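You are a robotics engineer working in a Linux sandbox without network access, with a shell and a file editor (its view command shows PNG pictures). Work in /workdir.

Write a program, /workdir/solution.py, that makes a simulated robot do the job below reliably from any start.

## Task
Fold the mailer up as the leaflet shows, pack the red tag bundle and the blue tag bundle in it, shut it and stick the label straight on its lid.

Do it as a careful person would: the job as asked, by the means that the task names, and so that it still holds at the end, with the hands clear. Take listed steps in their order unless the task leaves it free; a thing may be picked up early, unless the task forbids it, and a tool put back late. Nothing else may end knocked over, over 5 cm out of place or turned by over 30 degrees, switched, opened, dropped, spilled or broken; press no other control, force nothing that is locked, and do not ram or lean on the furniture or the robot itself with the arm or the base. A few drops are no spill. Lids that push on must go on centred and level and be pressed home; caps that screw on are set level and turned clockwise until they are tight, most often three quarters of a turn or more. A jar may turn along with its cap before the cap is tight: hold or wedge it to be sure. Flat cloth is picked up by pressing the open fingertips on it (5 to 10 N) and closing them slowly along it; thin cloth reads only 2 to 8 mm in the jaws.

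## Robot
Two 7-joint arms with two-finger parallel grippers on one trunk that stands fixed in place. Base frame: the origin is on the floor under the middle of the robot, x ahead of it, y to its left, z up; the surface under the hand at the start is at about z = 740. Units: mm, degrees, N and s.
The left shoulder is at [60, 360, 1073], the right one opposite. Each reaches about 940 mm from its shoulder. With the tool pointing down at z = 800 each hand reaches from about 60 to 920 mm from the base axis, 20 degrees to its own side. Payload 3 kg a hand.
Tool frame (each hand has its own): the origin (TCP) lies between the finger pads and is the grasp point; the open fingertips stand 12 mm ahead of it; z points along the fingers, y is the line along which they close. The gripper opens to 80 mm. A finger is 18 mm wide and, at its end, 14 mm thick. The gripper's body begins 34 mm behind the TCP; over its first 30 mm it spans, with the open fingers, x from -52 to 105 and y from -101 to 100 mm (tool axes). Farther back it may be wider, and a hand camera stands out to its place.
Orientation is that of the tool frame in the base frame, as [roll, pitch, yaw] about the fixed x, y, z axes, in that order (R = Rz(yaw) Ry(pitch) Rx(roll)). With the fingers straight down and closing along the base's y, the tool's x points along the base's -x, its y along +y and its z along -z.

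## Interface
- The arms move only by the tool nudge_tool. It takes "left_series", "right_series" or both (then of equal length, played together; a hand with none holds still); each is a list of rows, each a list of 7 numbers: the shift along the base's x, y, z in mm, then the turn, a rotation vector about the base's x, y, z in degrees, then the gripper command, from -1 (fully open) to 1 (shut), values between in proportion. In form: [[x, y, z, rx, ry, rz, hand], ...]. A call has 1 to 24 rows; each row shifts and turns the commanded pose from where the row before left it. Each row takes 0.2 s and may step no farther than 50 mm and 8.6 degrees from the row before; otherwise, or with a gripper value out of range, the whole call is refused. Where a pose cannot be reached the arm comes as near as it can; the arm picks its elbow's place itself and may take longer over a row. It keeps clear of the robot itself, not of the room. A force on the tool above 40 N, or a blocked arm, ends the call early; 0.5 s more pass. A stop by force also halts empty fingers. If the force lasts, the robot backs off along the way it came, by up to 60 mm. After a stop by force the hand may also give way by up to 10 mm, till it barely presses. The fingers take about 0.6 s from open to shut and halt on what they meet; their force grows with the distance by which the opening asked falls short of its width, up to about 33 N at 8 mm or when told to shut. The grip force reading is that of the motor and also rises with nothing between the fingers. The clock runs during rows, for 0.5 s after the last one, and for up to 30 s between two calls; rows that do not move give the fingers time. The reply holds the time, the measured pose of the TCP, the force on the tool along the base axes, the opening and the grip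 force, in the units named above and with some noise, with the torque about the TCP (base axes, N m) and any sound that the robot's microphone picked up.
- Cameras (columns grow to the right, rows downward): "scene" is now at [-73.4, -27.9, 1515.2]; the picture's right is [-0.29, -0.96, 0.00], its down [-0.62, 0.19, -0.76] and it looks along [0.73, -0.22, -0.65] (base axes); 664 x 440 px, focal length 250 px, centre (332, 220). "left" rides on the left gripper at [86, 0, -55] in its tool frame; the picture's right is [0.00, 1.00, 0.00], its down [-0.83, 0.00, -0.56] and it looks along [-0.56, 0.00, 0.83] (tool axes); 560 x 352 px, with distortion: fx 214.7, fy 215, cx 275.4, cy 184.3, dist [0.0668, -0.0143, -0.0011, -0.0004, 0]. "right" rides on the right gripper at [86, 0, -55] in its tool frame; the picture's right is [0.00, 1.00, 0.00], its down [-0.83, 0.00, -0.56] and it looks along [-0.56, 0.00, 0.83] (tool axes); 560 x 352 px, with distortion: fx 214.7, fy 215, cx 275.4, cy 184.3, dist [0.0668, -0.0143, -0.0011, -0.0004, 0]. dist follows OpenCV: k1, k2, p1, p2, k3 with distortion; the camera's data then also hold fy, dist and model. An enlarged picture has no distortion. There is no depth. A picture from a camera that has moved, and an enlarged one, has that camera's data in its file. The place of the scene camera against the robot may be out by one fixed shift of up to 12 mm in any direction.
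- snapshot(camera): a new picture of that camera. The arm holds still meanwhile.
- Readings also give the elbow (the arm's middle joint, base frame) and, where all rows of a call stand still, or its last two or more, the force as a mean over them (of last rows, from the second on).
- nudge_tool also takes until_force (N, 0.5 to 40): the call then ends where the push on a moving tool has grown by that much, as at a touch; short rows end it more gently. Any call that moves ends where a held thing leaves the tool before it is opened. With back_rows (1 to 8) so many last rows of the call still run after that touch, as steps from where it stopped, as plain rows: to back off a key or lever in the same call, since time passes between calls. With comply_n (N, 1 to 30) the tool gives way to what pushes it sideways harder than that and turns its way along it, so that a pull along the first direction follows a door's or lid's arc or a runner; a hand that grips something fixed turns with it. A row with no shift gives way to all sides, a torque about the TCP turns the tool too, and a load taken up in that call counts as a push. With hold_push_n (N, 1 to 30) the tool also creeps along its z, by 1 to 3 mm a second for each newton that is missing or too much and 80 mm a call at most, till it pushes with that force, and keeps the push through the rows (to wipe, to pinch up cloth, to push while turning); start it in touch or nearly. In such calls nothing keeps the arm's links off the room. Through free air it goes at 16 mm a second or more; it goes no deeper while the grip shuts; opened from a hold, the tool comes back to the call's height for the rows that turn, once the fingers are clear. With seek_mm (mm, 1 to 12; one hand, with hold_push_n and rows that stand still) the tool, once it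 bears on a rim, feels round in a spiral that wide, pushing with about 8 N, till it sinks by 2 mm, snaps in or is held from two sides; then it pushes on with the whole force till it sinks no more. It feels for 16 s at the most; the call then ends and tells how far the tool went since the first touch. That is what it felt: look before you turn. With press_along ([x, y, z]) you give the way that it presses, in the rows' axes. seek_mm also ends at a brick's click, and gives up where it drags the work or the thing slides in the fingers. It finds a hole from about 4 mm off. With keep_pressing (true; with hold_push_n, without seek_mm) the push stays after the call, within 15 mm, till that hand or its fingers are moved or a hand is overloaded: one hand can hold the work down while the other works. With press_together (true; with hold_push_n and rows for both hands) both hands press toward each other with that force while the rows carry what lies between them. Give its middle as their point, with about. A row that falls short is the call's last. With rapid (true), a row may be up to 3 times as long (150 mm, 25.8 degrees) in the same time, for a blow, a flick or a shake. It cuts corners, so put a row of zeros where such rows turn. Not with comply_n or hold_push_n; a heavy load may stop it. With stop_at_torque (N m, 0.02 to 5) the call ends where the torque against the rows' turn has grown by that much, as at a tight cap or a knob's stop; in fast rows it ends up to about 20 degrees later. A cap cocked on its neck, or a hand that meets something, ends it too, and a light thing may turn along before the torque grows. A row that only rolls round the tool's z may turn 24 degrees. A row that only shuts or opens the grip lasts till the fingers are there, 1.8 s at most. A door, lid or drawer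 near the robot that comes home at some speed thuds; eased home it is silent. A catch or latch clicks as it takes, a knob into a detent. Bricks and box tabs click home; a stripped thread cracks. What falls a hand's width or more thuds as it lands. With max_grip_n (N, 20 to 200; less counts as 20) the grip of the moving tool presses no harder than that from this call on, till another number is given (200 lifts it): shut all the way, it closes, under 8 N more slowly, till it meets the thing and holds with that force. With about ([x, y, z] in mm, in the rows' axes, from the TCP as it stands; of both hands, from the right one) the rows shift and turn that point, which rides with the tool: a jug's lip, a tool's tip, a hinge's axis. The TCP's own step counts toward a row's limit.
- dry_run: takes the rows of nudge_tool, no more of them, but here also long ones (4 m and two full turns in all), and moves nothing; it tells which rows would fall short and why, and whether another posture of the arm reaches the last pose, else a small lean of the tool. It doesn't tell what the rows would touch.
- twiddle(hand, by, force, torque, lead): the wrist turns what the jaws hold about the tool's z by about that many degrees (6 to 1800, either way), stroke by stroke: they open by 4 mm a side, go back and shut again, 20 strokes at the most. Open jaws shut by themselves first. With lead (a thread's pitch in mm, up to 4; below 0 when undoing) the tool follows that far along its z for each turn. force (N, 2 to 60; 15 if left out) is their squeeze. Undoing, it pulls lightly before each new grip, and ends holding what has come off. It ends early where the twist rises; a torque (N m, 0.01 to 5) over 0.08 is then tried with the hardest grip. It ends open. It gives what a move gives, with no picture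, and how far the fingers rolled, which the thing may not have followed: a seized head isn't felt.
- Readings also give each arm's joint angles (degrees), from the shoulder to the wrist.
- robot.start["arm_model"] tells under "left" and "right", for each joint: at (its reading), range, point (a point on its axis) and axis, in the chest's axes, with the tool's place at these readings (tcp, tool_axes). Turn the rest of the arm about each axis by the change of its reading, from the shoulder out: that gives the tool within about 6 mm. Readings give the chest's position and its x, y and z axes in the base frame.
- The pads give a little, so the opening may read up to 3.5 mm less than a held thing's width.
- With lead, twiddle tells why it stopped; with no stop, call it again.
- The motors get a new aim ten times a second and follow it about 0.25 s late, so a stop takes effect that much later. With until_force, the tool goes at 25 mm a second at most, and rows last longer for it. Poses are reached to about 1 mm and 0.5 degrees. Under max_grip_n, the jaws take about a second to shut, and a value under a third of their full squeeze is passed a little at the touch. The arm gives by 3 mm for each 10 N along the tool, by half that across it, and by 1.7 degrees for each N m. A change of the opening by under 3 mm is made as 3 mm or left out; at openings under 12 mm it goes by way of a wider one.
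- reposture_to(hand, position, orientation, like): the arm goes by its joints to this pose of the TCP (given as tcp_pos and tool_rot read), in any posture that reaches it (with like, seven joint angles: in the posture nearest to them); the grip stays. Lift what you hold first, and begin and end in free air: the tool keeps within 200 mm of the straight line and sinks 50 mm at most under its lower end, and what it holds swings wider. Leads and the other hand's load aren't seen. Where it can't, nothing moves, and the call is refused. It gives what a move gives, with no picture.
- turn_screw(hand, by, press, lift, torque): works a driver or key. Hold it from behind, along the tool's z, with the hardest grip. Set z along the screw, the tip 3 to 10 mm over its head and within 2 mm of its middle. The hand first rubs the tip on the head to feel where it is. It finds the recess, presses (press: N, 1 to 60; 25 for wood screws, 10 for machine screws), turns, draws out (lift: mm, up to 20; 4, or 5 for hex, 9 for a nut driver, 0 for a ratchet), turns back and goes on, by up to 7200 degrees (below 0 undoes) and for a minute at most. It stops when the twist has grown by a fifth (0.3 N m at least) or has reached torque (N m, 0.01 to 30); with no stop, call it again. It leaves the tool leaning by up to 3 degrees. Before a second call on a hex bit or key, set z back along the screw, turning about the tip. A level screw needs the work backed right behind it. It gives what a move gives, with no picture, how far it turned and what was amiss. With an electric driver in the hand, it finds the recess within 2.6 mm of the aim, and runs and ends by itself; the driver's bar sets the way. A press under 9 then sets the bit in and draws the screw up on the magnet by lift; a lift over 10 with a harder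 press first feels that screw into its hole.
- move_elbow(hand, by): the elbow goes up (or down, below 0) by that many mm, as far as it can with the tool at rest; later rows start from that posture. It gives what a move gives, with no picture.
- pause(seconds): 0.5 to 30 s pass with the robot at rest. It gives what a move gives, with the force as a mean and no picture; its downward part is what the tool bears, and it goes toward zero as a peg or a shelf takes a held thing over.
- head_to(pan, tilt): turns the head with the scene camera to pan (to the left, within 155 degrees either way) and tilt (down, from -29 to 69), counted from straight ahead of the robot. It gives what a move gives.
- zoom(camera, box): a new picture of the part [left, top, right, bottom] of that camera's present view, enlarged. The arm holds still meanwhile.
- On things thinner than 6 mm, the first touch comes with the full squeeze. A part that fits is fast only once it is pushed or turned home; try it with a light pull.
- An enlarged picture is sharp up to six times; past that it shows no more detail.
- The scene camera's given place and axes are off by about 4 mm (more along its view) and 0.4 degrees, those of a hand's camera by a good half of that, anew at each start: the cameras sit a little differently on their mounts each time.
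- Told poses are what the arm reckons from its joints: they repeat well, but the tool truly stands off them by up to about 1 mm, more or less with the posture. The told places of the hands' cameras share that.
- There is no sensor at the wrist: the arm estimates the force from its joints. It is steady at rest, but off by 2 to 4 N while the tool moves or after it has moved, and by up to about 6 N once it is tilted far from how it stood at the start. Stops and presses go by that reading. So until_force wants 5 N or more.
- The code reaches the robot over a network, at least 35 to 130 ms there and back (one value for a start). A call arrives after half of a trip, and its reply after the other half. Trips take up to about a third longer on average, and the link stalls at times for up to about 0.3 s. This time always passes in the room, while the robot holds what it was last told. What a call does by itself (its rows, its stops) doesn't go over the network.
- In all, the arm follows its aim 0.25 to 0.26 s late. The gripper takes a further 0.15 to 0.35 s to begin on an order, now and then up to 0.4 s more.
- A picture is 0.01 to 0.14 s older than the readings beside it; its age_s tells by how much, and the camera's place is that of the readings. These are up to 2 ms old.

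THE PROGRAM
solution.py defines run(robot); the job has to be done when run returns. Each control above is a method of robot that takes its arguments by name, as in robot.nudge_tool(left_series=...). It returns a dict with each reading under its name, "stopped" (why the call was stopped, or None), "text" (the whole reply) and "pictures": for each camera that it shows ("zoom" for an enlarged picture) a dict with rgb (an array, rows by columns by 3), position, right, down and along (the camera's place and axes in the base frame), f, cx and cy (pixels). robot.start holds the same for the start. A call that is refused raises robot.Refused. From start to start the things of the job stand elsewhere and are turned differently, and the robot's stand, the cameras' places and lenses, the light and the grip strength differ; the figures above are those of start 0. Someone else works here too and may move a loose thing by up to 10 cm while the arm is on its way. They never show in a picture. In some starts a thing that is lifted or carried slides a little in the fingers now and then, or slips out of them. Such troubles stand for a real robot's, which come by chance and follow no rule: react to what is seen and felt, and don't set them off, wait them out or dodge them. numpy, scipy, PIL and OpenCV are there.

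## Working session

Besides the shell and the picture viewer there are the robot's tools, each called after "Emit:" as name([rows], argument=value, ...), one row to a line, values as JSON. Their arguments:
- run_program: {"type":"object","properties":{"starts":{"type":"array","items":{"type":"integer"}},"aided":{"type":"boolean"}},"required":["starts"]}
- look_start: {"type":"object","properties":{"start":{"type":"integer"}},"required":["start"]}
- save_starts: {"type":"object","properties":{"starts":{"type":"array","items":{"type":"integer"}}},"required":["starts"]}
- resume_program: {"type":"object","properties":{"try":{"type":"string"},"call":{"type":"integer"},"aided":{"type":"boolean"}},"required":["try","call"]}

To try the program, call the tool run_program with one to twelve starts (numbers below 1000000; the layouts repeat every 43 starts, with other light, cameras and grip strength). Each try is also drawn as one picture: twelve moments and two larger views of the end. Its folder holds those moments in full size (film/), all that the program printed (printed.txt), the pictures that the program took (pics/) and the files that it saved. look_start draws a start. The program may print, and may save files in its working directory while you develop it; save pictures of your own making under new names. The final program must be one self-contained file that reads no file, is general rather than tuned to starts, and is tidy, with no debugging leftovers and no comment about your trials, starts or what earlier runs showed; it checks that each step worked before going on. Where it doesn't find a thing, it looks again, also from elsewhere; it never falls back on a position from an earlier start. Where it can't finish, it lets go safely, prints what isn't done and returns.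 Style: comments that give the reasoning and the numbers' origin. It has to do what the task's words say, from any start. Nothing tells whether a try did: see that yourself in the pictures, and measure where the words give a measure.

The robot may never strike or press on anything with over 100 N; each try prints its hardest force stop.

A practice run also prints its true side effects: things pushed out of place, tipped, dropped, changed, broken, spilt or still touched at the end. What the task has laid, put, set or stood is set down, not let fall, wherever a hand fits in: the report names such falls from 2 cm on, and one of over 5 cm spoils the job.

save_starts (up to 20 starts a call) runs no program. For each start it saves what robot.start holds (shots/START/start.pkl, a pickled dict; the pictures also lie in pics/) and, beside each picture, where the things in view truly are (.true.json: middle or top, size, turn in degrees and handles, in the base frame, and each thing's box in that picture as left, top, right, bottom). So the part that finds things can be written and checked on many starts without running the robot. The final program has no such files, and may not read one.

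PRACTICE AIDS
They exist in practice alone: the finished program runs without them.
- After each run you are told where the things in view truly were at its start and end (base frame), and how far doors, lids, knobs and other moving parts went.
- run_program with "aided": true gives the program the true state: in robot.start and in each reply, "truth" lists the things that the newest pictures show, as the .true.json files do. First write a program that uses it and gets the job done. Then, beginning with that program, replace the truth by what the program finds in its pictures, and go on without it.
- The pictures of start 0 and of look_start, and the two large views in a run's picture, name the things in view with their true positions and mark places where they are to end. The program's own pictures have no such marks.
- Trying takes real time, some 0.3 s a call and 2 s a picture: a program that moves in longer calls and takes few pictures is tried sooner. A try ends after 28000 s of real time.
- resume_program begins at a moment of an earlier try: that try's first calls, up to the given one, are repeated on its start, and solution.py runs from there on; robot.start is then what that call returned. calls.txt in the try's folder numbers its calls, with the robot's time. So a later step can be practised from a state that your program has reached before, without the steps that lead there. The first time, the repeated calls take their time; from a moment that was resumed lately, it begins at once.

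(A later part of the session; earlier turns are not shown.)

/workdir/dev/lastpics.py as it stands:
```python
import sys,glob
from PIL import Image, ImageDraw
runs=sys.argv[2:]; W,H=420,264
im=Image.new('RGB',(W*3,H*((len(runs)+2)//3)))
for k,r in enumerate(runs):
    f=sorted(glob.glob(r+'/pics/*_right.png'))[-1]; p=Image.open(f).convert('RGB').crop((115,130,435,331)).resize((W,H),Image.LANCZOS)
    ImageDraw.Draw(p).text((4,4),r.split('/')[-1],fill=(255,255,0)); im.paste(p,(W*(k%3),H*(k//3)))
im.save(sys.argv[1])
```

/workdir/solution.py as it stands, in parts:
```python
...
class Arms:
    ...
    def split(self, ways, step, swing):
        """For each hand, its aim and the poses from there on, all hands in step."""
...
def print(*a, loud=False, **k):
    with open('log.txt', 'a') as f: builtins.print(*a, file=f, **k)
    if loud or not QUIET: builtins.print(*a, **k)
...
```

```bash
cd /workdir; sed -n 420,822p src/e_job.py
```

```text
            middle = (arms.aim['left'].place + arms.aim['right'].place) / 2 - aside['right']
            self.box = Frame(*(middle - .07 * way - turned.way(0, 40))[:2], turned.yaw)
            self.follow_blank()
        raise Trouble('the blank does not slide into place')

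    def follow_blank(self):
        """Find the blank under the raised hands; gives how far it lay from where it was thought to."""
        views, guess = [self.arms.look(hand) for hand in HANDS], self.box
        start, _ = search(views[0], views[0].card - views[0].table.astype(float), MAILER, {}, guess, 120, 40)
        fit = Fit(views, MAILER, start)
        if fit.support > 140 and fit.bare < .04:
            self.box = fit.frame
        else:
            self.seek_blank()
        return self.box.gap(guess)

    def bring_to_edge(self):
        """A flat card cannot be pinched off the table, so slide its front wall out over the edge."""
        # It sweeps a circle of 240 mm radius when it turns, so it is turned where the table is clear.
        clear = Frame(min(max(self.edge + 130, 470), self.leaflet - 255), 40, self.box.yaw)
        if abs(wrap(self.box.yaw + 90)) > 25:
            self.slide_blank(Frame(*clear(0, -40)[:2], clear.yaw), 40, 180)
            self.slide_blank(Frame(clear.x - 40, clear.y, -90), 60, 30)
        # 35 mm of overhang suits the finger. Nearer than 256 mm the hand would meet the robot's base plate,
        # and farther out than 380 mm the wrist has no room.
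        self.slide_blank(Frame(np.clip(self.edge - 35, 256, 380) + 111, 94, -90), 7, 7)

    def hook_front(self):
        """Lift the front wall and pinch it; tells whether the blank was still in place for that."""
        arms, box = self.arms, self.box
        overhangs = box(0, -111)[0] < self.edge - 15
        ready = front_hook(box, -1, 15) if overhangs else front_rub(box, 0, 15).raised(8)
        hold = lambda z, y=88: Pose(box(-48, y, z), downward(box.way(0, -1), box.way(0, 1), 35), 80)
        arms.swing_to('left', hold(200, 140), (-22, 56, 50, 105, -25, 72, 30))
        arms.swing_to('right', ready.raised(170), (15, 40, 40, 133, -105, 40, 52))
        arms.move(left=[hold(45)] * 2, right=[ready.raised(45)] * 2)
        if not self.unmoved(*HANDS):
            arms.move(**{hand: arms.aim[hand].raised(130) for hand in HANDS})
            return False
        arms.move(left=[hold(26)] * 2, right=[ready] * 2, step=20)
        arms.sync(*HANDS)
        # With the back wall held down, floor and front wall rise as one, till the jaws can close on them.
        arms.go('left', [hold(13)] * 2, step=6)
        if overhangs:
            arms.go('right', [front_hook(box, -1)] * 2, step=6)
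            self.lift_front([front_hook(box, fold) for fold in steps(-1, 58, 3)])
        else:
            self.rub_front()
        arms.wait(3)
        arms.go('right', [front_pinch(self.box, 63, tip=tip) for tip in steps(56, 30, 5)])
        arms.go('left', [hold(40, 98), hold(200, 140)])
        self.rest('left')
        return True

    def lift_front(self, way):
        self.arms.go('right', way)
        self.arms.go('right', [front_pinch(self.box, 63, opening, tip=56) for opening in (20, 0, 0, 0, 0)])
        self.pinches('right', 'front wall')

    def rub_front(self):
        """Where the table meets the robot's base plate, only the pad's friction can lift the edge.

        The edge creeps off the pad within a second, so the stroke starts quickly. Even one that
        loses the edge leaves it some 5 mm up, where the next finds more hold.
        """
        arms = self.arms
        for _ in range(6):
            arms.go('right', [front_rub(self.box, 0, 15).raised(z) for z in (30, 8, -1, -1)], step=20)
            self.box = Frame(*self.box(0, 3)[:2], self.box.yaw)     # pushed till it slides, the push is known
            arms.go('right', front_rub(self.box, 0).raised(-1), step=3)
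            with contextlib.suppress(Trouble):
                return self.lift_front([front_rub(self.box, fold) for fold in (2, 7, 13, 19, *steps(22, 58, 3))])
            arms.go('right', [front_rub(self.box, fold, 20) for fold in (58, 30)])
        raise Trouble('the front wall does not come off the table')

    def get_hold(self):
        for _ in range(4):
            self.bring_to_edge()
            if self.calibrate() and self.hook_front():
                return
            self.seek_blank()
        raise Trouble("the blank does not stay at the table's edge")

    def front_wall(self):
        """Crease the pinched front wall and take the blank by it to the first station."""
        arms, box = self.arms, self.box
        # Set the floor down on the table; the last 3 degrees slowly, as a pinched crease is stiff.
        box = Frame(max(box.x, self.edge + 110), box.y, box.yaw)
        arms.go('right', [front_pinch(box, 70, tip=tip) for tip in (30, *steps(30, 3, 5), *steps(3, 0, .75))], step=15)
        arms.go('right', [front_pinch(box, fold) for fold in (*steps(70, 126, 5), *steps(126, 80, 6))])
        self.box, self.folds = self.stations()[0], {'front': 80, 'back': 25, 'lid': 0, 'tuck': 0}
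        # A low elbow would swing out to the room's wall on the way; 1305 mm is near the top of its circle.
        arms.call('move_elbow', hand='right', by=max(5, 1305 - arms.reply['right_elbow'][2]))
        arms.go('right', [front_pinch(box.toward(self.box, t), 80, height=1) for t in steps(0, 1, .08)], step=20)
        self.pinches('right', 'front wall')

    def take_lid(self):
        """The first fold has left the back wall and the lid some 25 degrees up: pinch the tuck flap there."""
        arms = self.arms
        behind = tuck_pinch(self.box, 'left', 24, back=60, lag=-15)
        arms.swing_to('left', behind.raised(120), (10, 40, 0, 110, 60, 90, -60))
        arms.grip('left', 80)
        self.measure('left', back=8)
        at = lambda *rest, **options: tuck_pinch(self.box, 'left', 24, *rest, lag=-10, **options)
        arms.go('left', [at(80, back=60), at(80)])
        arms.grip('left', 0)
        self.pinches('left', 'tuck flap')

    def crease_front(self):
        """The hand cannot roll far enough with the wall pinched, so one fingertip lays it nearly flat."""
        arms, box = self.arms, self.box

        def push(fold, x=-20):
            u, h = -42 * cos(fold) - HALF_CARD * sin(fold), 42 * sin(fold) + HALF_CARD * (1 - cos(fold))
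            return Section(box(x, -DEPTH), box.way(0, 1), box.way(1, 0)).pose(u, h, 0, 30, -15, TIP)

        arms.go('right', [front_pinch(box, 75)] + [front_pinch(box, 75, 30)] * 3 + [push(62, GRIP_X), push(62)])
        arms.go('right', [push(fold) for fold in (*steps(62, 125, 6), *steps(125, 152, 3))])
        for fold in (158, 164, 170):    # from 140 degrees on the ears bear on the side flaps and give slowly
            arms.go('right', [push(fold - 3), push(fold)])
            arms.wait(2)
        arms.go('right', [push(fold) for fold in steps(170, 72, 7)] + [front_pinch(box, 86, 30)])
        arms.grip('right', 0)
        self.pinches('right', 'front wall')
        self.folds.update({'front': 87, 'right front ear': -30, 'left front ear': -30})

    def back_wall(self):
        """Raise the back wall by the tuck flap, on the way to the second station, and crease it there."""
        arms, start, goal = self.arms, self.box, self.stations()[1]
        arms.go('left', [tuck_pinch(start, 'left', fold, height=-1, lag=np.interp(fold, (24, 36), (-10, 0)))
                         for fold in steps(24, 55, 4)])
        way = [(Frame(*start.toward(goal, t * t).origin[:2], start.toward(goal, t).yaw), 55 + 35 * t)
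               for t in steps(0, 1, .07)]
        arms.move(left=[tuck_pinch(box, 'left', fold) for box, fold in way],
                  right=[front_pinch(box, 86, height=1) for box, _ in way], step=20)
        self.pinches('left', 'tuck flap')
        arms.wait(2)
        # Ease the crease's spring off, or it would tip the box backward once the front is free.
        arms.go('left', [tuck_pinch(goal, 'left', 83, height=-1), tuck_pinch(goal, 'left', 76, height=-2, lag=-7)])
        self.box, self.folds['back'] = goal, 76
        opened = front_pinch(goal, 86, 40)
        arms.go('right', [opened.opened(0)] + [opened] * 3 + [opened.backed(45)])
        arms.go('right', [self.over_flap('right', 150)] * 2)
        self.measure('right', right_front_ear=20, left_front_ear=20)
        arms.settle('right', self.over_flap('right', 24))
        arms.go('right', [self.over_flap('right', 12)] * 2, step=4)
        x = -self.box.to_own(arms.pose('left').place)[0]
        at = lambda fold, opening=0: tuck_pinch(self.box, 'left', fold, opening, x=x,
                                                lag=np.interp(fold, (76, 90, 100, 149), (-7, 0, 0, 14)))
        arms.go('left', [at(fold) for fold in steps(76, 149, 5)])
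        arms.wait(4)
        arms.go('left', [at(fold) for fold in steps(149, 90, 5)])
        self.renew_hold('left')
        self.folds['back'] = 90
        arms.go('right', self.over_flap('right', 30))

    def renew_hold(self, hand):
        """Loosen the pinch on the tuck flap, so that the box settles on the table, and take it afresh."""
        self.arms.go(hand, [self.arms.aim[hand].opened(30)] * 3 + [holder(self.box, hand, 30)])
        self.arms.go(hand, [holder(self.box, hand)] * 4 + [holder(self.box, hand, height=-1)])
        self.pinches(hand, 'tuck flap')

    def over_flap(self, hand, height):
        """Over the end of that side's flat flap, looking at the box; at 12 mm the fingertips hold it down."""
        s = SIDE[hand]
        return Pose(self.box(180 * s, 0, height), downward(self.box.way(s, 0)), 56)

    def inspect_side(self, hand, **loose):
        self.arms.go(hand, [self.over_flap(hand, 150)] * 2)
        return self.measure(hand, **loose)

    def back_ear(self, hand):
        arms, box, s = self.arms, self.box, SIDE[hand]

        def push(fold):
            # The outer finger pushes the ear. The pitch keeps the hand off the lid and its wing, and from
            # -12 degrees on the plug on the hand's back passes in front of the wing.
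            by = lambda folds, values: np.interp(fold, folds, values)
            opening = by((0, 20, 60, 90, 130), (80, 62, 72, 72, 28))
            radius, height = by((0, 90, 130), (42, 43, 42)), by((0, 20, 45), (24, 32, 36))
            return ear_pose(box, hand, 1, 88, fold, radius, height, opening,
                            opening / 2 - by((90, 130), (HALF_CARD, 7)), 8, np.clip(fold, 0, 90),
                            by((0, 20, 45, 60, 90, 130), (34, 37, 27, 20, 19, 22)))

        outside = push(-12).shifted(box.way(60 * s, 0, 45))
        arms.swing_to(hand, outside.raised(120), (-14, 42, 39, 91, 5, 63, -100))
        arms.go(hand, outside)
        arms.settle(hand, push(-12))
        arms.go(hand, [push(fold) for fold in steps(-12, 128, 6)])
        arms.wait(4)
        arms.go(hand, [push(fold) for fold in steps(128, 70, 10)] + [push(70).shifted(box.way(10 * s, -30, 90))])

    def front_ear(self, hand):
        arms, box = self.arms, self.box
        pinch = lambda fold, opening=0, height=38: ear_pose(box, hand, -1, 90, fold, 35, height, opening)
        arms.go(hand, [pinch(-15, 76, 120), pinch(-15, 76)])     # turned like this, it comes down clear of the wing
        arms.grip(hand, 0)
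        self.pinches(hand, 'front ear')

        def sweep(fold, height=38):
            # Beyond square, the outer finger's front corner pushes on alone. An ear that stuck out over
            # the side flap would be lifted by it, and would tip the front wall outward.
            radius = np.interp(fold, (90, 120), (26, 38))
            corner = ear_pose(box, hand, -1, 90, fold, radius, height, 24, 12 - HALF_CARD, yaw=90)
            return corner.shifted(box.way(0, 9 - HALF_CARD * cos(fold)))

        arms.go(hand, [pinch(fold) for fold in steps(-15, 90, 7)] + [pinch(90, 8), sweep(90), sweep(90)])
        arms.go(hand, [sweep(fold) for fold in steps(90, 152, 6)])
        arms.wait(3)
        arms.go(hand, [sweep(fold) for fold in steps(152, 78, 8)] + [sweep(78, 110)])

    def ears(self, hand):
        """Turn that side's two ears in; the other hand holds the lid."""
        back, front = hand + ' back ear', hand + ' front ear'
        to_do = [(back, 0, self.back_ear), (front, -28, self.front_ear)]
        self.inspect_side(hand)
        for _ in range(2):
            for _, _, turn_in in to_do:
                turn_in(hand)
            self.folds.update({back: 75, front: 88})
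            view = self.inspect_side(hand, **{back: 15, front: 15}).views[0]
            to_do = [(ear, was, turn_in) for ear, was, turn_in in to_do if not self.has_left(view, ear, was)]
            if not to_do:
                return
        raise Trouble(f'the {to_do[0][0]} does not stay turned in')

    def lift_flap(self, hand):
        """Get a finger under that side's flap, while the other hand tips the box, and crease it upward."""
        arms, box, s, other = self.arms, self.box, SIDE[hand], OTHER[hand]
        section = Section(box(WIDTH * s, 0), box.way(-s, 0), box.way(0, -1))
        # Rolled by 35 degrees, the lower finger reaches 24 mm in under an edge that is 30 mm up.
        hook = lambda x: section.pose(WIDTH - x, 30, -35, 76, -38, TIP - 24)
        held = arms.aim[other]
        tipped = lambda deg: held.raised(.5).turned(box(-211 * s, 0), box.way(0, -s), deg)

        def lift(fold):
            opening, pitch = np.interp(fold, (25, 50), (76, 24)), np.interp(fold, (30, 70), (0, 10))
            return section.arc(120, fold, -35, opening, -opening / 2, TIP - 24, pitch)

        arms.swing_to(hand, hook(234).raised(170), (5, 40, 10, 110, -10, 50, -10))
        # 6 degrees would do, but a box that turns in the pinch by 4 takes its flap 20 mm away and 30 mm down.
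        arms.move(**{hand: hook(234), other: tipped(10)})
        arms.go(hand, [hook(190)] * 2, step=10)
        arms.move(**{hand: [hook(190).shifted(box.way(1.5 * k * s, 0, 2.5 * k)) for k in range(1, 8)] + [lift(24)],
                     other: [tipped(deg) for deg in steps(10, 0, 1.5)] + [held]})
        arms.go(hand, [lift(fold) for fold in steps(24, 82, 4)])
        arms.wait(3)
        arms.go(hand, [lift(fold) for fold in steps(82, 42, 8)] + [lift(38).opened(50), lift(38).opened(50).backed(40)])

    def raise_side(self, hand):
        arms, outer, other = self.arms, hand + ' outer', OTHER[hand]
        for _ in range(3):
            self.lift_flap(hand)
            self.pinches(other, 'tuck flap')
            self.folds[outer] = 42
            arms.go(hand, [self.over_flap(hand, 170).shifted(self.box.way(30 * SIDE[hand], 0))] * 2)
            view = self.measure(hand, **{outer: 15}).views[0]
            if np.linalg.norm(arms.pose(other).place - holder(self.box, other).place) > 6:     # it slid in the pinch
                self.renew_hold(other)
                self.measure(hand)
            if self.has_left(view, outer, 0):
                return
        raise Trouble(f'the {hand} side flap does not come up')

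    def roll_side(self, hand):
        """Stand the flap up and roll its inner wall over the ears."""
        arms, box, s = self.arms, self.box, SIDE[hand]
        section = Section(box(WIDTH * s, -8), box.way(-s, 0), box.way(0, -1))
        back = 25 + FINGER      # the inner finger's back does the pushing

        def push(fold, out=0):
            # The jaws open only on the way up, which keeps the low side of the hand in from the feeder.
            u = -104 * cos(fold) - HALF_CARD * sin(fold) - np.interp(fold, (35, 75), (14, 0)) - out
            opening = np.interp(fold, (42, 70), (14, 50))
            return section.pose(u, HALF_CARD + 104 * sin(fold), -30, opening, opening / 2 + FINGER, TIP, pitch=8)

        def over(fold):
            radius = np.interp(fold, (0, 90), (47, 58))
            u, h = radius * sin(fold) - HALF_CARD * cos(fold), RIM + radius * cos(fold) + HALF_CARD * sin(fold)
            roll, pitch = np.interp(fold, (0, 80), (-30, 0)), np.interp(fold, (40, 90), (8, 4))
            return section.pose(u, h, roll, 50, back, TIP, pitch)

        # The outer finger's face stands at u while the inner one sweeps the inner wall down.
        astride = lambda u, z, opening: section.pose(u, z, 0, opening, -opening / 2, TIP, pitch=4)
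        arms.go(hand, push(38, 16).raised(70))
        arms.settle(hand, push(38, 16))
        arms.go(hand, [push(fold) for fold in steps(34, 90, 5)] + [over(fold) for fold in steps(0, 90, 7)])
        arms.go(hand, [astride(-5, 42, 50), astride(-3, 42, 50), astride(-3, 24, 50)], step=4)
        arms.go(hand, [astride(-2, 20, 38)] * 2 + [astride(-2, 18, 26)] * 3)
        if arms.opening(hand) > 30:
            raise Trouble(f'the {hand} inner wall does not go down')

    def lock_side(self, hand):
        """Press the inner wall's two tabs into the floor, with the jaws still astride the wall."""
        arms, box = self.arms, self.box
        # Here z is the height of the palm, which meets the wall's top at 61 mm and presses with 20 N at 48.
        home = lambda z, opening: wall_grip(box, hand, opening, z - PALM)
        # The slots leave the tabs 1.4 mm of play, and under a load the tabs do not slide. So the jaws shut to
        # centre the wall, set the tabs over the slots with an opening near 10 mm, and only then does the palm press.
        # The jaws meet an opening to within a millimetre, hence the several tries.
        arms.heard = ''
        for opening in (10.2, 0, 10.8, 9.8, 11.4) * 2:
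            arms.go(hand, [home(63, 0)] * 4 + [home(63, 15)] * 3 + [home(63, opening)] * 5)
            with contextlib.suppress(Trouble):      # tabs that stand on the floor stop the press
                arms.go(hand, [home(z, opening) for z in (60, 57, 55, 53, 51, 50, 50)]
                        + [home(z, 14) for z in (50, 50, 50, 49.5, 49, 48, 48)], until_force=35)
            arms.go(hand, [home(z, 14) for z in (58, 63)])
            if arms.heard.count('click') >= 2:
                break
        else:
            raise Trouble(f"the {hand} wall's tabs do not click into the floor")
        arms.go(hand, [home(66, 24)] * 3 + [wall_grip(box, hand, 24)])
        self.folds.update({f'{hand} {name}': 90 for name in ('outer', 'top', 'inner', 'front ear', 'back ear')})

    def leave_tuck(self, hand):
        held = self.arms.aim[hand].opened(40)
        clear = held.backed(50)
        self.arms.go(hand, [held] * 3 + [clear, clear.shifted(self.box.way(150 * SIDE[hand], 0, 20))])

    def put_back(self, **loose):
        """Find the open box from above and, if it has been moved, put it where both arms can work on it."""
        for hand in HANDS:
            self.rest(hand)
        for _ in range(3):
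            self.look_down('right', **loose)
            if self.box.gap(self.stations()[2]) < 30 or self.folds['lid'] > 10:     # a lowered lid bars the grip
                self.arms.go('right', self.over_flap('right', 290))
                return
            self.carry_box(self.stations()[2])
        raise Trouble('the box does not stay in its place')

    def take_tuck(self, hand):
        arms = self.arms
        for _ in range(3):
            # The flap is pinched where it stands, or the box would slide; pressed down, it can be drawn upright.
            lean = self.folds['back'] + self.folds['lid'] - 91.5
            at = holder(self.box, hand, 60, 1).shifted(self.box.way(0, -(LID + 40) * sin(np.clip(lean, -5, 8))))
            arms.swing_to(hand, at.backed(50).shifted(self.box.way(60 * SIDE[hand], 0, 10)), AT_TUCK)
            arms.go(hand, [at.backed(50)] * 2)
            if self.box.gap(self.stations()[2]) < 30 and self.unmoved(hand):
                with contextlib.suppress(Trouble):
                    shut = at.opened(0)
                    arms.go(hand, [at] + [shut] * 5 + [shut.raised(-2)] * 2 + [holder(self.box, hand, height=-1)])
                    return self.pinches(hand, 'tuck flap')
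            self.leave_tuck(hand)
            self.put_back()
        raise Trouble(f'the {hand} hand does not get hold of the tuck flap')

    def change_sides(self):
        """Take the box by its finished wall to the third station, where the hands swap their roles."""
        arms, start = self.arms, self.box
        arms.go('right', [wall_grip(start, 'right')] * 4)
        self.leave_tuck('left')
        self.box = self.stations()[2]
        arms.go('right', [wall_grip(start.toward(self.box, t), 'right') for t in steps(0, 1, .1)])
        arms.go('right', [wall_grip(self.box, 'right', 30)] * 3 + [wall_grip(self.box, 'right', 30, 90)])
        self.inspect_side('right')
        self.take_tuck('right')

    def wing(self, hand, start=-15, lid=0):
        """Turn that side's wing in from the fold `start`, with the hand pointing at it from the side."""
        arms, box, s = self.arms, self.box, SIDE[hand]

        def push(fold, opening, radius=47):
            # The front finger's tip rolls on the wing's outer face: with its back up to 90 degrees, then its pad.
            across, radius = (opening / 2 + FINGER, radius) if fold <= 90 else (opening / 2, radius - FINGER)
            x = 77 + radius * cos(fold) + HALF_CARD * sin(fold) + 9 * sin(25)
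            y = 52.5 - radius * sin(fold) + HALF_CARD * cos(fold)
            upright = Pose(box(s * x, y + across, 120), tool_axes(box.way(-s * cos(25), 0, -sin(25)), Z), opening)
            return upright.backed(TIP).turned(box(0, DEPTH, RIM), box.way(1, 0), lid)

        before = lambda fold: push(fold, np.interp(fold, (0, 70), (20, 48)),
                                   np.interp(fold, (-15, 0, 90), (45, 43, 47)))
        beyond = lambda fold: push(fold, np.interp(fold, (90, 125, 156), (48, 34, 16)))
        outside = before(start).shifted(box.way(45 * s, 0))
        arms.swing_to(hand, outside.raised(30), (5, 45, -10, 100, 80, 70, -20))
        arms.go(hand, outside)
        arms.settle(hand, before(start))
        arms.go(hand, [*map(before, steps(start, 90, 8)), *map(beyond, steps(90, 156, 8))])
        arms.wait(2)
        arms.go(hand, [*map(beyond, steps(156, 91, 10))]
                + [beyond(91).shifted(box.way(x * s, 0, z)) for x, z in ((60, 0), (90, 190))])
        self.folds[hand + ' wing'] = 90

    def wings(self):
        self.arms.go('left', wall_grip(self.box, 'left', 24, 90))
        self.inspect_side('left')
        self.wing('left')
        self.leave_tuck('right')
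        self.take_tuck('left')
        self.inspect_side('right')
        self.wing('right')
        self.leave_tuck('left')

    def set_wings(self):
        """A wing that sticks out would land on the side wall and keep the lid from shutting."""
        for _ in range(4):
            self.put_back(right_wing=15, left_wing=15, lid=10)
            hand = min(HANDS, key=lambda hand: self.folds[hand + ' wing'])
            if self.folds[hand + ' wing'] > 82 or self.folds['lid'] > 35:       # by then the wings are inside
                return
            self.wing(hand, self.folds[hand + ' wing'] - 20, self.folds['lid'])
        raise Trouble("the lid's wings do not stay turned in")
```

```bash
cd /workdir; cat src/[a-y]_*.py > solution.py; python3 -m py_compile solution.py && cp solution.py dev/plain_228.py; awk 'length>120' solution.py | wc -l; for r in 512 513 514 516; do tail -1 runs/225_start$r/calls.txt; done; ls runs/225_start513; python3 - <<'E'
for r in (512,513):
    L=[l.split() for l in open(f'/workdir/runs/225_start{r}/calls.txt')]
    # runs of consecutive nudge calls
    n=0;out=[]
    for l in L:
        if l[3]=='nudge_tool': n+=1
        else:
            if n>=8: out.append((int(l[0]),l[1],n))
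            n=0
    print(r,out)
E
```

```text
0
354 744.6 s reposture_to
369 789.5 s reposture_to
389 793.4 s reposture_to
373 768.4 s reposture_to
calls.txt
film
film.png
pics
printed.txt
solution.py
512 [(155, '314.0', 15), (198, '416.6', 13), (309, '638.2', 8), (341, '720.6', 8), (353, '742.4', 9)]
513 [(159, '325.3', 23), (209, '445.1', 17), (325, '686.3', 8), (368, '786.8', 9)]
```

Emit:
run_program(starts=[515,517,518,519,520,521])

```text
start 515: the program ran to its end; ended at 800 s after 375 calls; force stops 2, the hardest at 40 N; side effects: none; picture: runs/229_start515/film.png
truly, at the start (base frame, mm): mailer middle [466.0, -177.0, 741.0], turned -30.0 degrees; red tag bundle middle [552.0, 198.0, 748.0], turned -15.0 degrees; mailer inside top [468.0, -173.0, 743.0], turned -30.0 degrees; blue tag bundle middle [406.0, 190.0, 748.0], turned -63.0 degrees; label middle [420.0, -399.0, 815.0], turned -106.0 degrees; label feeder middle [459.0, -410.0, 777.0], turned -106.0 degrees; mailer right front ear middle [519.0, -301.0, 741.0], turned to -0.0 degrees (shut 90.0, open 0.0); mailer right outer wall middle [567.0, -236.0, 741.0], turned to -0.0 degrees (shut 90.0, open 0.0); mailer right wall top middle [595.0, -252.0, 741.0], turned to 0.0 degrees (shut 90.0, open 0.0); mailer right inner wall middle [622.0, -268.0, 741.0], turned to 0.0 degrees (shut 90.0, open 0.0); mailer front wall middle [425.0, -247.0, 741.0], turned to 0.0 degrees (shut 90.0, open 0.0); mailer tuck flap middle [588.0, 31.0, 741.0], turned to -0.0 degrees (shut 90.0, open 0.0); mailer right back ear middle [601.0, -161.0, 741.0], turned to 0.0 degrees (shut 90.0, open 0.0); mailer left lid wing middle [465.0, 14.0, 741.0], turned to 0.0 degrees (shut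 90.0, open 0.0); mailer lid middle [549.0, -36.0, 741.0], turned to -0.0 degrees (shut 90.0, open 0.0); mailer back wall middle [508.0, -105.0, 741.0], turned to -0.0 degrees (shut 90.0, open 0.0)
truly, at the end (base frame, mm): mailer middle [560.0, -53.0, 741.0], turned -103.0 degrees; red tag bundle middle [550.0, -87.0, 751.0], turned -7.0 degrees; mailer inside top [563.0, -54.0, 743.0], turned -103.0 degrees; blue tag bundle middle [564.0, -22.0, 751.0], turned -14.0 degrees; label middle [555.0, -74.0, 798.0], turned -104.0 degrees; label feeder middle [459.0, -410.0, 777.0], turned -106.0 degrees; head plate middle [540.0, 497.0, 758.0], turned 0.0 degrees; plate rest middle [540.0, 536.0, 746.0], turned -90.0 degrees; stripper plate middle [540.0, 575.0, 756.0], turned 0.0 degrees; mailer right wall top middle [540.0, -136.0, 799.0], turned to 87.7 degrees (shut 90.0, open 0.0); stop pin middle [620.0, 670.0, 788.0], turned -90.0 degrees; punch block middle [575.0, 670.0, 762.0], turned -90.0 degrees; mailer right outer wall middle [540.0, -140.0, 770.0], turned to 89.5 degrees (shut 90.0, open 0.0); mailer right front ear middle [511.0, -129.0, 769.0], turned to 89.5 degrees (shut 90.0, open 0.0); mailer right lid wing middle [543.0, -129.0, 775.0], turned to 88.9 degrees (shut 90.0, open 0.0); mailer right inner wall middle [541.0, -133.0, 771.0], turned to 91.6 degrees (shut 90.0, open 0.0)
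truly, parts that move: mailer right front ear turns from 90 (shut) to 0 (open) degrees: -0 at the start, -59.9 to 145.7 on the way, 89.5 at the end; mailer right outer wall turns from 90 (shut) to 0 (open) degrees: -0 at the start, -4.4 to 90.4 on the way, 89.5 at the end; mailer right wall top turns from 90 (shut) to 0 (open) degrees: 0 at the start, -1.6 to 95.2 on the way, 87.7 at the end; mailer right inner wall turns from 90 (shut) to 0 (open) degrees: 0 at the start, -1.3 to 100.2 on the way, 91.6 at the end; mailer front wall turns from 90 (shut) to 0 (open) degrees: 0 at the start, 0 to 157.7 on the way, 89.3 at the end; mailer tuck flap turns from 90 (shut) to 0 (open) degrees: -0 at the start, -15.9 to 118.6 on the way, 88 at the end; mailer right back ear turns from 90 (shut) to 0 (open) degrees: 0 at the start, -7.3 to 128.8 on the way, 89.5 at the end; mailer left lid wing turns from 90 (shut) to 0 (open) degrees: 0 at the start, -1.3 to 160.5 on the way, 89.9 at the end

start 517: the program ran to its end; ended at 721 s after 338 calls; force stops 0; side effects: none; picture: runs/229_start517/film.png
truly, at the start (base frame, mm): mailer middle [617.0, -200.0, 741.0], turned -105.0 degrees; red tag bundle middle [562.0, 92.0, 748.0], turned 98.0 degrees; mailer inside top [621.0, -201.0, 743.0], turned -105.0 degrees; blue tag bundle middle [708.0, 180.0, 748.0], turned -44.0 degrees; label middle [648.0, -492.0, 815.0], turned -115.0 degrees; mailer right front ear middle [511.0, -284.0, 741.0], turned to -0.0 degrees (shut 90.0, open 0.0); head plate middle [640.0, 347.0, 758.0], turned 0.0 degrees; mailer front wall middle [538.0, -179.0, 741.0], turned to 0.0 degrees (shut 90.0, open 0.0); mailer left inner wall middle [663.0, -26.0, 741.0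], turned to 0.0 degrees (shut 90.0, open 0.0); mailer right outer wall middle [587.0, -313.0, 741.0], turned to -0.0 degrees (shut 90.0, open 0.0); mailer right wall top middle [579.0, -344.0, 741.0], turned to 0.0 degrees (shut 90.0, open 0.0); mailer right inner wall middle [571.0, -374.0, 741.0], turned to 0.0 degrees (shut 90.0, open 0.0); plate rest middle [640.0, 386.0, 746.0], turned -90.0 degrees; mailer left wall top middle [655.0, -56.0, 741.0], turned to 0.0 degrees (shut 90.0, open 0.0); mailer left front ear middle [567.0, -74.0, 741.0], turned to -0.0 degrees (shut 90.0, open 0.0); stripper plate middle [640.0, 425.0, 756.0], turned 0.0 degrees
truly, at the end (base frame, mm): mailer middle [605.0, -56.0, 741.0], turned -114.0 degrees; red tag bundle middle [596.0, -86.0, 751.0], turned 157.0 degrees; mailer inside top [609.0, -57.0, 743.0], turned -114.0 degrees; blue tag bundle middle [623.0, -30.0, 751.0], turned -24.0 degrees; label middle [596.0, -71.0, 798.0], turned -115.0 degrees; hole punch middle [586.0, 520.0, 770.0], turned -90.0 degrees; hole punch middle [630.0, 520.0, 770.0], turned -90.0 degrees; stripper plate middle [640.0, 425.0, 756.0], turned 0.0 degrees; hole punch middle [675.0, 520.0, 770.0], turned -90.0 degrees; punch block middle [675.0, 520.0, 762.0], turned -90.0 degrees; plate rest middle [640.0, 386.0, 746.0], turned -90.0 degrees; head plate middle [640.0, 347.0, 758.0], turned 0.0 degrees; mailer right wall top middle [571.0, -134.0, 799.0], turned to 89.9 degrees (shut 90.0, open 0.0); stop pin middle [720.0, 520.0, 788.0], turned -90.0 degrees; label feeder middle [685.0, -510.0, 777.0], turned -115.0 degrees; mailer right outer wall middle [570.0, -137.0, 770.0], turned to 89.5 degrees (shut 90.0, open 0.0)
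truly, parts that move: mailer right front ear turns from 90 (shut) to 0 (open) degrees: -0 at the start, -58.9 to 153.3 on the way, 89.5 at the end; mailer front wall turns from 90 (shut) to 0 (open) degrees: 0 at the start, 0 to 157.5 on the way, 89.4 at the end; mailer left inner wall turns from 90 (shut) to 0 (open) degrees: 0 at the start, -1 to 98.9 on the way, 88.4 at the end; mailer right outer wall turns from 90 (shut) to 0 (open) degrees: -0 at the start, -5.9 to 90.4 on the way, 89.5 at the end; mailer right wall top turns from 90 (shut) to 0 (open) degrees: 0 at the start, -1.5 to 98.9 on the way, 89.9 at the end; mailer right inner wall turns from 90 (shut) to 0 (open) degrees: 0 at the start, -1.2 to 99.1 on the way, 89.4 at the end; mailer left wall top turns from 90 (shut) to 0 (open) degrees: 0 at the start, -1.3 to 99.4 on the way, 90.9 at the end; mailer left front ear turns from 90 (shut) to 0 (open) degrees: -0 at the start, -58.9 to 145.1 on the way, 89.5 at the end

start 518: the program ran to its end; ended at 802 s after 375 calls; force stops 5, the hardest at 40 N; side effects: none; picture: runs/229_start518/film.png
truly, at the start (base frame, mm): mailer middle [529.0, -86.0, 741.0], turned -103.0 degrees; red tag bundle middle [472.0, 291.0, 748.0], turned -146.0 degrees; mailer inside top [533.0, -87.0, 743.0], turned -103.0 degrees; blue tag bundle middle [621.0, 186.0, 748.0], turned -72.0 degrees; label middle [677.0, -467.0, 815.0], turned -72.0 degrees; mailer right back ear middle [583.0, -210.0, 741.0], turned to 0.0 degrees (shut 90.0, open 0.0); mailer right inner wall middle [488.0, -261.0, 741.0], turned to 0.0 degrees (shut 90.0, open 0.0); mailer right wall top middle [495.0, -231.0, 741.0], turned to 0.0 degrees (shut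 90.0, open 0.0); mailer right outer wall middle [502.0, -200.0, 741.0], turned to -0.0 degrees (shut 90.0, open 0.0); mailer right lid wing middle [666.0, -219.0, 741.0], turned to 0.0 degrees (shut 90.0, open 0.0); mailer back wall middle [609.0, -105.0, 741.0], turned to -0.0 degrees (shut 90.0, open 0.0); mailer right front ear middle [425.0, -173.0, 741.0], turned to -0.0 degrees (shut 90.0, open 0.0); label feeder middle [716.0, -455.0, 777.0], turned -72.0 degrees; mailer lid middle [688.0, -123.0, 741.0], turned to -0.0 degrees (shut 90.0, open 0.0); mailer tuck flap middle [763.0, -141.0, 741.0], turned to -0.0 degrees (shut 90.0, open 0.0); mailer front wall middle [449.0, -67.0, 741.0], turned to 0.0 degrees (shut 90.0, open 0.0)
truly, at the end (base frame, mm): mailer middle [588.0, -53.0, 741.0], turned -111.0 degrees; red tag bundle middle [580.0, -83.0, 751.0], turned 158.0 degrees; blue tag bundle middle [602.0, -32.0, 751.0], turned -22.0 degrees; label middle [580.0, -73.0, 798.0], turned -111.0 degrees; head plate middle [590.0, 447.0, 758.0], turned 0.0 degrees; stripper plate middle [590.0, 525.0, 756.0], turned 0.0 degrees; plate rest middle [590.0, 486.0, 746.0], turned -90.0 degrees; hole punch middle [625.0, 620.0, 770.0], turned -90.0 degrees; mailer right wall top middle [557.0, -132.0, 799.0], turned to 88.3 degrees (shut 90.0, open 0.0); punch block middle [625.0, 620.0, 762.0], turned -90.0 degrees; stop pin middle [670.0, 620.0, 788.0], turned -90.0 degrees; mailer right outer wall middle [556.0, -136.0, 770.0], turned to 89.5 degrees (shut 90.0, open 0.0); mailer right lid wing middle [561.0, -125.0, 775.0], turned to 88.9 degrees (shut 90.0, open 0.0); mailer right inner wall middle [559.0, -129.0, 771.0], turned to 91.0 degrees (shut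 90.0, open 0.0); label feeder middle [716.0, -455.0, 777.0], turned -72.0 degrees; stop pin middle [715.0, 620.0, 788.0], turned -90.0 degrees
truly, parts that move: mailer right back ear turns from 90 (shut) to 0 (open) degrees: 0 at the start, -7.8 to 130.7 on the way, 89.5 at the end; mailer right inner wall turns from 90 (shut) to 0 (open) degrees: 0 at the start, -2.4 to 102.4 on the way, 91 at the end; mailer right wall top turns from 90 (shut) to 0 (open) degrees: 0 at the start, -2.9 to 95 on the way, 88.3 at the end; mailer right outer wall turns from 90 (shut) to 0 (open) degrees: -0 at the start, -6.1 to 90.4 on the way, 89.5 at the end; mailer right lid wing turns from 90 (shut) to 0 (open) degrees: 0 at the start, -1.3 to 157.5 on the way, 88.9 at the end; mailer back wall turns from 90 (shut) to 0 (open) degrees: -0 at the start, -0 to 91.3 on the way, 91 at the end; mailer right front ear turns from 90 (shut) to 0 (open) degrees: -0 at the start, -67.5 to 147.8 on the way, 89.5 at the end; mailer lid turns from 90 (shut) to 0 (open) degrees: -0 at the start, -47 to 91.5 on the way, 91.5 at the end

start 519: the program ran to its end; ended at 840 s after 386 calls; force stops 0; side effects: none; picture: runs/229_start519/film.png
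truly, at the start (base frame, mm): mailer middle [592.0, -66.0, 741.0], turned 5.0 degrees; red tag bundle middle [485.0, 238.0, 748.0], turned -124.0 degrees; mailer inside top [592.0, -63.0, 743.0], turned 5.0 degrees; blue tag bundle middle [722.0, 290.0, 748.0], turned -43.0 degrees; label middle [659.0, -448.0, 815.0], turned -98.0 degrees; mailer tuck flap middle [572.0, 173.0, 741.0], turned to -0.0 degrees (shut 90.0, open 0.0); mailer left front ear middle [491.0, -156.0, 741.0], turned to -0.0 degrees (shut 90.0, open 0.0); mailer right lid wing middle [676.0, 105.0, 741.0], turned to 0.0 degrees (shut 90.0, open 0.0); mailer lid middle [578.0, 96.0, 741.0], turned to -0.0 degrees (shut 90.0, open 0.0); mailer front wall middle [599.0, -148.0, 741.0], turned to 0.0 degrees (shut 90.0, open 0.0); mailer left outer wall middle [476.0, -76.0, 741.0], turned to -0.0 degrees (shut 90.0, open 0.0); mailer left wall top middle [444.0, -79.0, 741.0], turned to -0.0 degrees (shut 90.0, open 0.0); mailer left inner wall middle [413.0, -82.0, 741.0], turned to -0.0 degrees (shut 90.0, open 0.0); head plate middle [590.0, 447.0, 758.0], turned 0.0 degrees; mailer left lid wing middle [481.0, 89.0, 741.0], turned to 0.0 degrees (shut 90.0, open 0.0); mailer back wall middle [585.0, 16.0, 741.0], turned to -0.0 degrees (shut 90.0, open 0.0)
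truly, at the end (base frame, mm): mailer middle [610.0, -60.0, 741.0], turned -109.0 degrees; red tag bundle middle [606.0, -89.0, 751.0], turned -18.0 degrees; mailer inside top [614.0, -61.0, 743.0], turned -109.0 degrees; blue tag bundle middle [624.0, -32.0, 751.0], turned -16.0 degrees; label middle [603.0, -78.0, 799.0], turned -108.0 degrees; head plate middle [590.0, 447.0, 758.0], turned 0.0 degrees; stripper plate middle [590.0, 525.0, 756.0], turned 0.0 degrees; plate rest middle [590.0, 486.0, 746.0], turned -90.0 degrees; hole punch middle [625.0, 620.0, 770.0], turned -90.0 degrees; punch block middle [625.0, 620.0, 762.0], turned -90.0 degrees; stop pin middle [670.0, 620.0, 788.0], turned -90.0 degrees; mailer right wall top middle [583.0, -140.0, 799.0], turned to 89.6 degrees (shut 90.0, open 0.0); label feeder middle [699.0, -453.0, 777.0], turned -98.0 degrees; mailer right outer wall middle [582.0, -143.0, 770.0], turned to 89.5 degrees (shut 90.0, open 0.0); mailer right front ear middle [554.0, -131.0, 769.0], turned to 89.5 degrees (shut 90.0, open 0.0); mailer right lid wing middle [586.0, -133.0, 775.0], turned to 88.9 degrees (shut 90.0, open 0.0)
truly, parts that move: mailer tuck flap turns from 90 (shut) to 0 (open) degrees: -0 at the start, -15.8 to 118.7 on the way, 88 at the end; mailer left front ear turns from 90 (shut) to 0 (open) degrees: -0 at the start, -69.3 to 150.5 on the way, 89.5 at the end; mailer right lid wing turns from 90 (shut) to 0 (open) degrees: 0 at the start, -1.4 to 156.1 on the way, 88.9 at the end; mailer lid turns from 90 (shut) to 0 (open) degrees: -0 at the start, -44.2 to 91.5 on the way, 91.5 at the end; mailer front wall turns from 90 (shut) to 0 (open) degrees: 0 at the start, 0 to 160.3 on the way, 89.4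 at the end; mailer left outer wall turns from 90 (shut) to 0 (open) degrees: -0 at the start, -5.5 to 90.4 on the way, 89.5 at the end; mailer left wall top turns from 90 (shut) to 0 (open) degrees: -0 at the start, -2.4 to 99.3 on the way, 90.4 at the end; mailer left inner wall turns from 90 (shut) to 0 (open) degrees: -0 at the start, -2 to 99.8 on the way, 88.8 at the end

start 520: the program ran to its end; ended at 783 s after 360 calls; force stops 1, the hardest at 40 N; side effects: none; picture: runs/229_start520/film.png
truly, at the start (base frame, mm): mailer middle [590.0, -105.0, 741.0], turned -78.0 degrees; red tag bundle middle [648.0, 121.0, 748.0], turned 127.0 degrees; mailer inside top [594.0, -104.0, 743.0], turned -78.0 degrees; blue tag bundle middle [782.0, 101.0, 748.0], turned -89.0 degrees; label middle [657.0, -557.0, 815.0], turned -91.0 degrees; mailer right front ear middle [533.0, -228.0, 741.0], turned to -0.0 degrees (shut 90.0, open 0.0); mailer front wall middle [510.0, -122.0, 741.0], turned to 0.0 degrees (shut 90.0, open 0.0); mailer right outer wall middle [614.0, -219.0, 741.0], turned to -0.0 degrees (shut 90.0, open 0.0); mailer right wall top middle [621.0, -251.0, 741.0], turned to 0.0 degrees (shut 90.0, open 0.0); mailer right inner wall middle [628.0, -281.0, 741.0], turned to 0.0 degrees (shut 90.0, open 0.0); mailer left inner wall middle [553.0, 71.0, 741.0], turned to 0.0 degrees (shut 90.0, open 0.0); mailer left wall top middle [559.0, 41.0, 741.0], turned to 0.0 degrees (shut 90.0, open 0.0); mailer left outer wall middle [566.0, 10.0, 741.0], turned to -0.0 degrees (shut 90.0, open 0.0); mailer right back ear middle [692.0, -194.0, 741.0], turned to 0.0 degrees (shut 90.0, open 0.0); mailer left back ear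 middle [647.0, 18.0, 741.0], turned to 0.0 degrees (shut 90.0, open 0.0); mailer left front ear middle [488.0, -16.0, 741.0], turned to -0.0 degrees (shut 90.0, open 0.0)
truly, at the end (base frame, mm): mailer middle [589.0, -53.0, 741.0], turned -110.0 degrees; red tag bundle middle [582.0, -83.0, 751.0], turned 160.0 degrees; mailer inside top [593.0, -55.0, 743.0], turned -110.0 degrees; blue tag bundle middle [603.0, -28.0, 751.0], turned -20.0 degrees; label middle [582.0, -73.0, 798.0], turned -110.0 degrees; hole punch middle [635.0, 520.0, 770.0], turned -90.0 degrees; hole punch middle [680.0, 520.0, 770.0], turned -90.0 degrees; mailer right wall top middle [560.0, -133.0, 799.0], turned to 89.0 degrees (shut 90.0, open 0.0); stripper plate middle [690.0, 425.0, 756.0], turned 0.0 degrees; hole punch middle [725.0, 520.0, 770.0], turned -90.0 degrees; mailer right outer wall middle [559.0, -136.0, 770.0], turned to 89.5 degrees (shut 90.0, open 0.0); mailer right lid wing middle [563.0, -126.0, 775.0], turned to 88.9 degrees (shut 90.0, open 0.0); mailer right front ear middle [531.0, -123.0, 769.0], turned to 89.5 degrees (shut 90.0, open 0.0); mailer right inner wall middle [561.0, -130.0, 771.0], turned to 90.3 degrees (shut 90.0, open 0.0); mailer right back ear middle [588.0, -143.0, 768.0], turned to 89.5 degrees (shut 90.0, open 0.0); plate rest middle [690.0, 386.0, 746.0], turned -90.0 degrees
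truly, parts that move: mailer right front ear turns from 90 (shut) to 0 (open) degrees: -0 at the start, -54.6 to 146.4 on the way, 89.5 at the end; mailer front wall turns from 90 (shut) to 0 (open) degrees: 0 at the start, 0 to 156.2 on the way, 89.3 at the end; mailer right outer wall turns from 90 (shut) to 0 (open) degrees: -0 at the start, -4.7 to 90.4 on the way, 89.5 at the end; mailer right wall top turns from 90 (shut) to 0 (open) degrees: 0 at the start, -1.9 to 94.9 on the way, 89 at the end; mailer right inner wall turns from 90 (shut) to 0 (open) degrees: 0 at the start, -1.5 to 102.5 on the way, 90.3 at the end; mailer left inner wall turns from 90 (shut) to 0 (open) degrees: 0 at the start, -2.7 to 108.6 on the way, 90.7 at the end; mailer left wall top turns from 90 (shut) to 0 (open) degrees: 0 at the start, -3.2 to 99.3 on the way, 88.5 at the end; mailer left outer wall turns from 90 (shut) to 0 (open) degrees: -0 at the start, -6.6 to 90.4 on the way, 89.5 at the end

start 521: the program ran to its end; ended at 909 s after 412 calls; force stops 3, the hardest at 40 N; side effects: none; picture: runs/229_start521/film.png
truly, at the start (base frame, mm): mailer middle [506.0, -82.0, 741.0], turned -97.0 degrees; red tag bundle middle [572.0, 227.0, 748.0], turned -21.0 degrees; mailer inside top [510.0, -83.0, 743.0], turned -97.0 degrees; blue tag bundle middle [689.0, 254.0, 748.0], turned -158.0 degrees; label middle [613.0, -294.0, 815.0], turned -110.0 degrees; mailer left inner wall middle [529.0, 96.0, 741.0], turned to 0.0 degrees (shut 90.0, open 0.0); mailer left wall top middle [525.0, 65.0, 741.0], turned to 0.0 degrees (shut 90.0, open 0.0); mailer left outer wall middle [521.0, 34.0, 741.0], turned to -0.0 degrees (shut 90.0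, open 0.0); mailer left front ear middle [440.0, 36.0, 741.0], turned to -0.0 degrees (shut 90.0, open 0.0); mailer right outer wall middle [491.0, -198.0, 741.0], turned to -0.0 degrees (shut 90.0, open 0.0); mailer right wall top middle [487.0, -230.0, 741.0], turned to 0.0 degrees (shut 90.0, open 0.0); mailer right inner wall middle [482.0, -261.0, 741.0], turned to 0.0 degrees (shut 90.0, open 0.0); mailer right front ear middle [411.0, -179.0, 741.0], turned to -0.0 degrees (shut 90.0, open 0.0); mailer left back ear middle [600.0, 15.0, 741.0], turned to 0.0 degrees (shut 90.0, open 0.0); mailer right back ear middle [572.0, -201.0, 741.0], turned to 0.0 degrees (shut 90.0, open 0.0); mailer front wall middle [424.0, -72.0, 741.0], turned to 0.0 degrees (shut 90.0, open 0.0)
truly, at the end (base frame, mm): mailer middle [596.0, -17.0, 741.0], turned -108.0 degrees; red tag bundle middle [590.0, -50.0, 751.0], turned -18.0 degrees; mailer inside top [600.0, -18.0, 743.0], turned -108.0 degrees; blue tag bundle middle [608.0, 7.0, 751.0], turned 163.0 degrees; label middle [589.0, -36.0, 798.0], turned -108.0 degrees; head plate middle [590.0, 497.0, 758.0], turned 0.0 degrees; plate rest middle [590.0, 536.0, 746.0], turned -90.0 degrees; stripper plate middle [590.0, 575.0, 756.0], turned 0.0 degrees; label feeder middle [651.0, -307.0, 777.0], turned -110.0 degrees; punch block middle [625.0, 670.0, 762.0], turned -90.0 degrees; mailer right wall top middle [570.0, -98.0, 799.0], turned to 85.1 degrees (shut 90.0, open 0.0); mailer right outer wall middle [569.0, -101.0, 770.0], turned to 89.5 degrees (shut 90.0, open 0.0); mailer right front ear middle [541.0, -89.0, 769.0], turned to 89.5 degrees (shut 90.0, open 0.0); mailer right inner wall middle [571.0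, -95.0, 771.0], turned to 94.1 degrees (shut 90.0, open 0.0); mailer right lid wing middle [573.0, -91.0, 775.0], turned to 88.9 degrees (shut 90.0, open 0.0); mailer right back ear middle [599.0, -107.0, 768.0], turned to 89.5 degrees (shut 90.0, open 0.0)
truly, parts that move: mailer left inner wall turns from 90 (shut) to 0 (open) degrees: 0 at the start, -2.8 to 111.4 on the way, 87.8 at the end; mailer left wall top turns from 90 (shut) to 0 (open) degrees: 0 at the start, -3.3 to 99.2 on the way, 91.5 at the end; mailer left outer wall turns from 90 (shut) to 0 (open) degrees: -0 at the start, -7 to 90.4 on the way, 89.5 at the end; mailer left front ear turns from 90 (shut) to 0 (open) degrees: -0 at the start, -71.2 to 154.3 on the way, 89.5 at the end; mailer right outer wall turns from 90 (shut) to 0 (open) degrees: -0 at the start, -5.3 to 90.4 on the way, 89.5 at the end; mailer right wall top turns from 90 (shut) to 0 (open) degrees: 0 at the start, -2.3 to 98.5 on the way, 85.1 at the end; mailer right inner wall turns from 90 (shut) to 0 (open) degrees: 0 at the start, -1.8 to 111.4 on the way, 94.1 at the end; mailer right front ear turns from 90 (shut) to 0 (open) degrees: -0 at the start, -71.2 to 147.3 on the way, 89.5 at the end
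```

```bash
cd /workdir; cmp solution.py dev/plain_228.py && echo same; for d in runs/229_start*; do echo "$d: $(wc -c < $d/printed.txt) bytes printed"; done; python3 dev/lastpics.py dev/last_229.png runs/229_start*
```

```text
same
runs/229_start515: 0 bytes printed
runs/229_start517: 0 bytes printed
runs/229_start518: 0 bytes printed
runs/229_start519: 0 bytes printed
runs/229_start520: 0 bytes printed
runs/229_start521: 0 bytes printed
```

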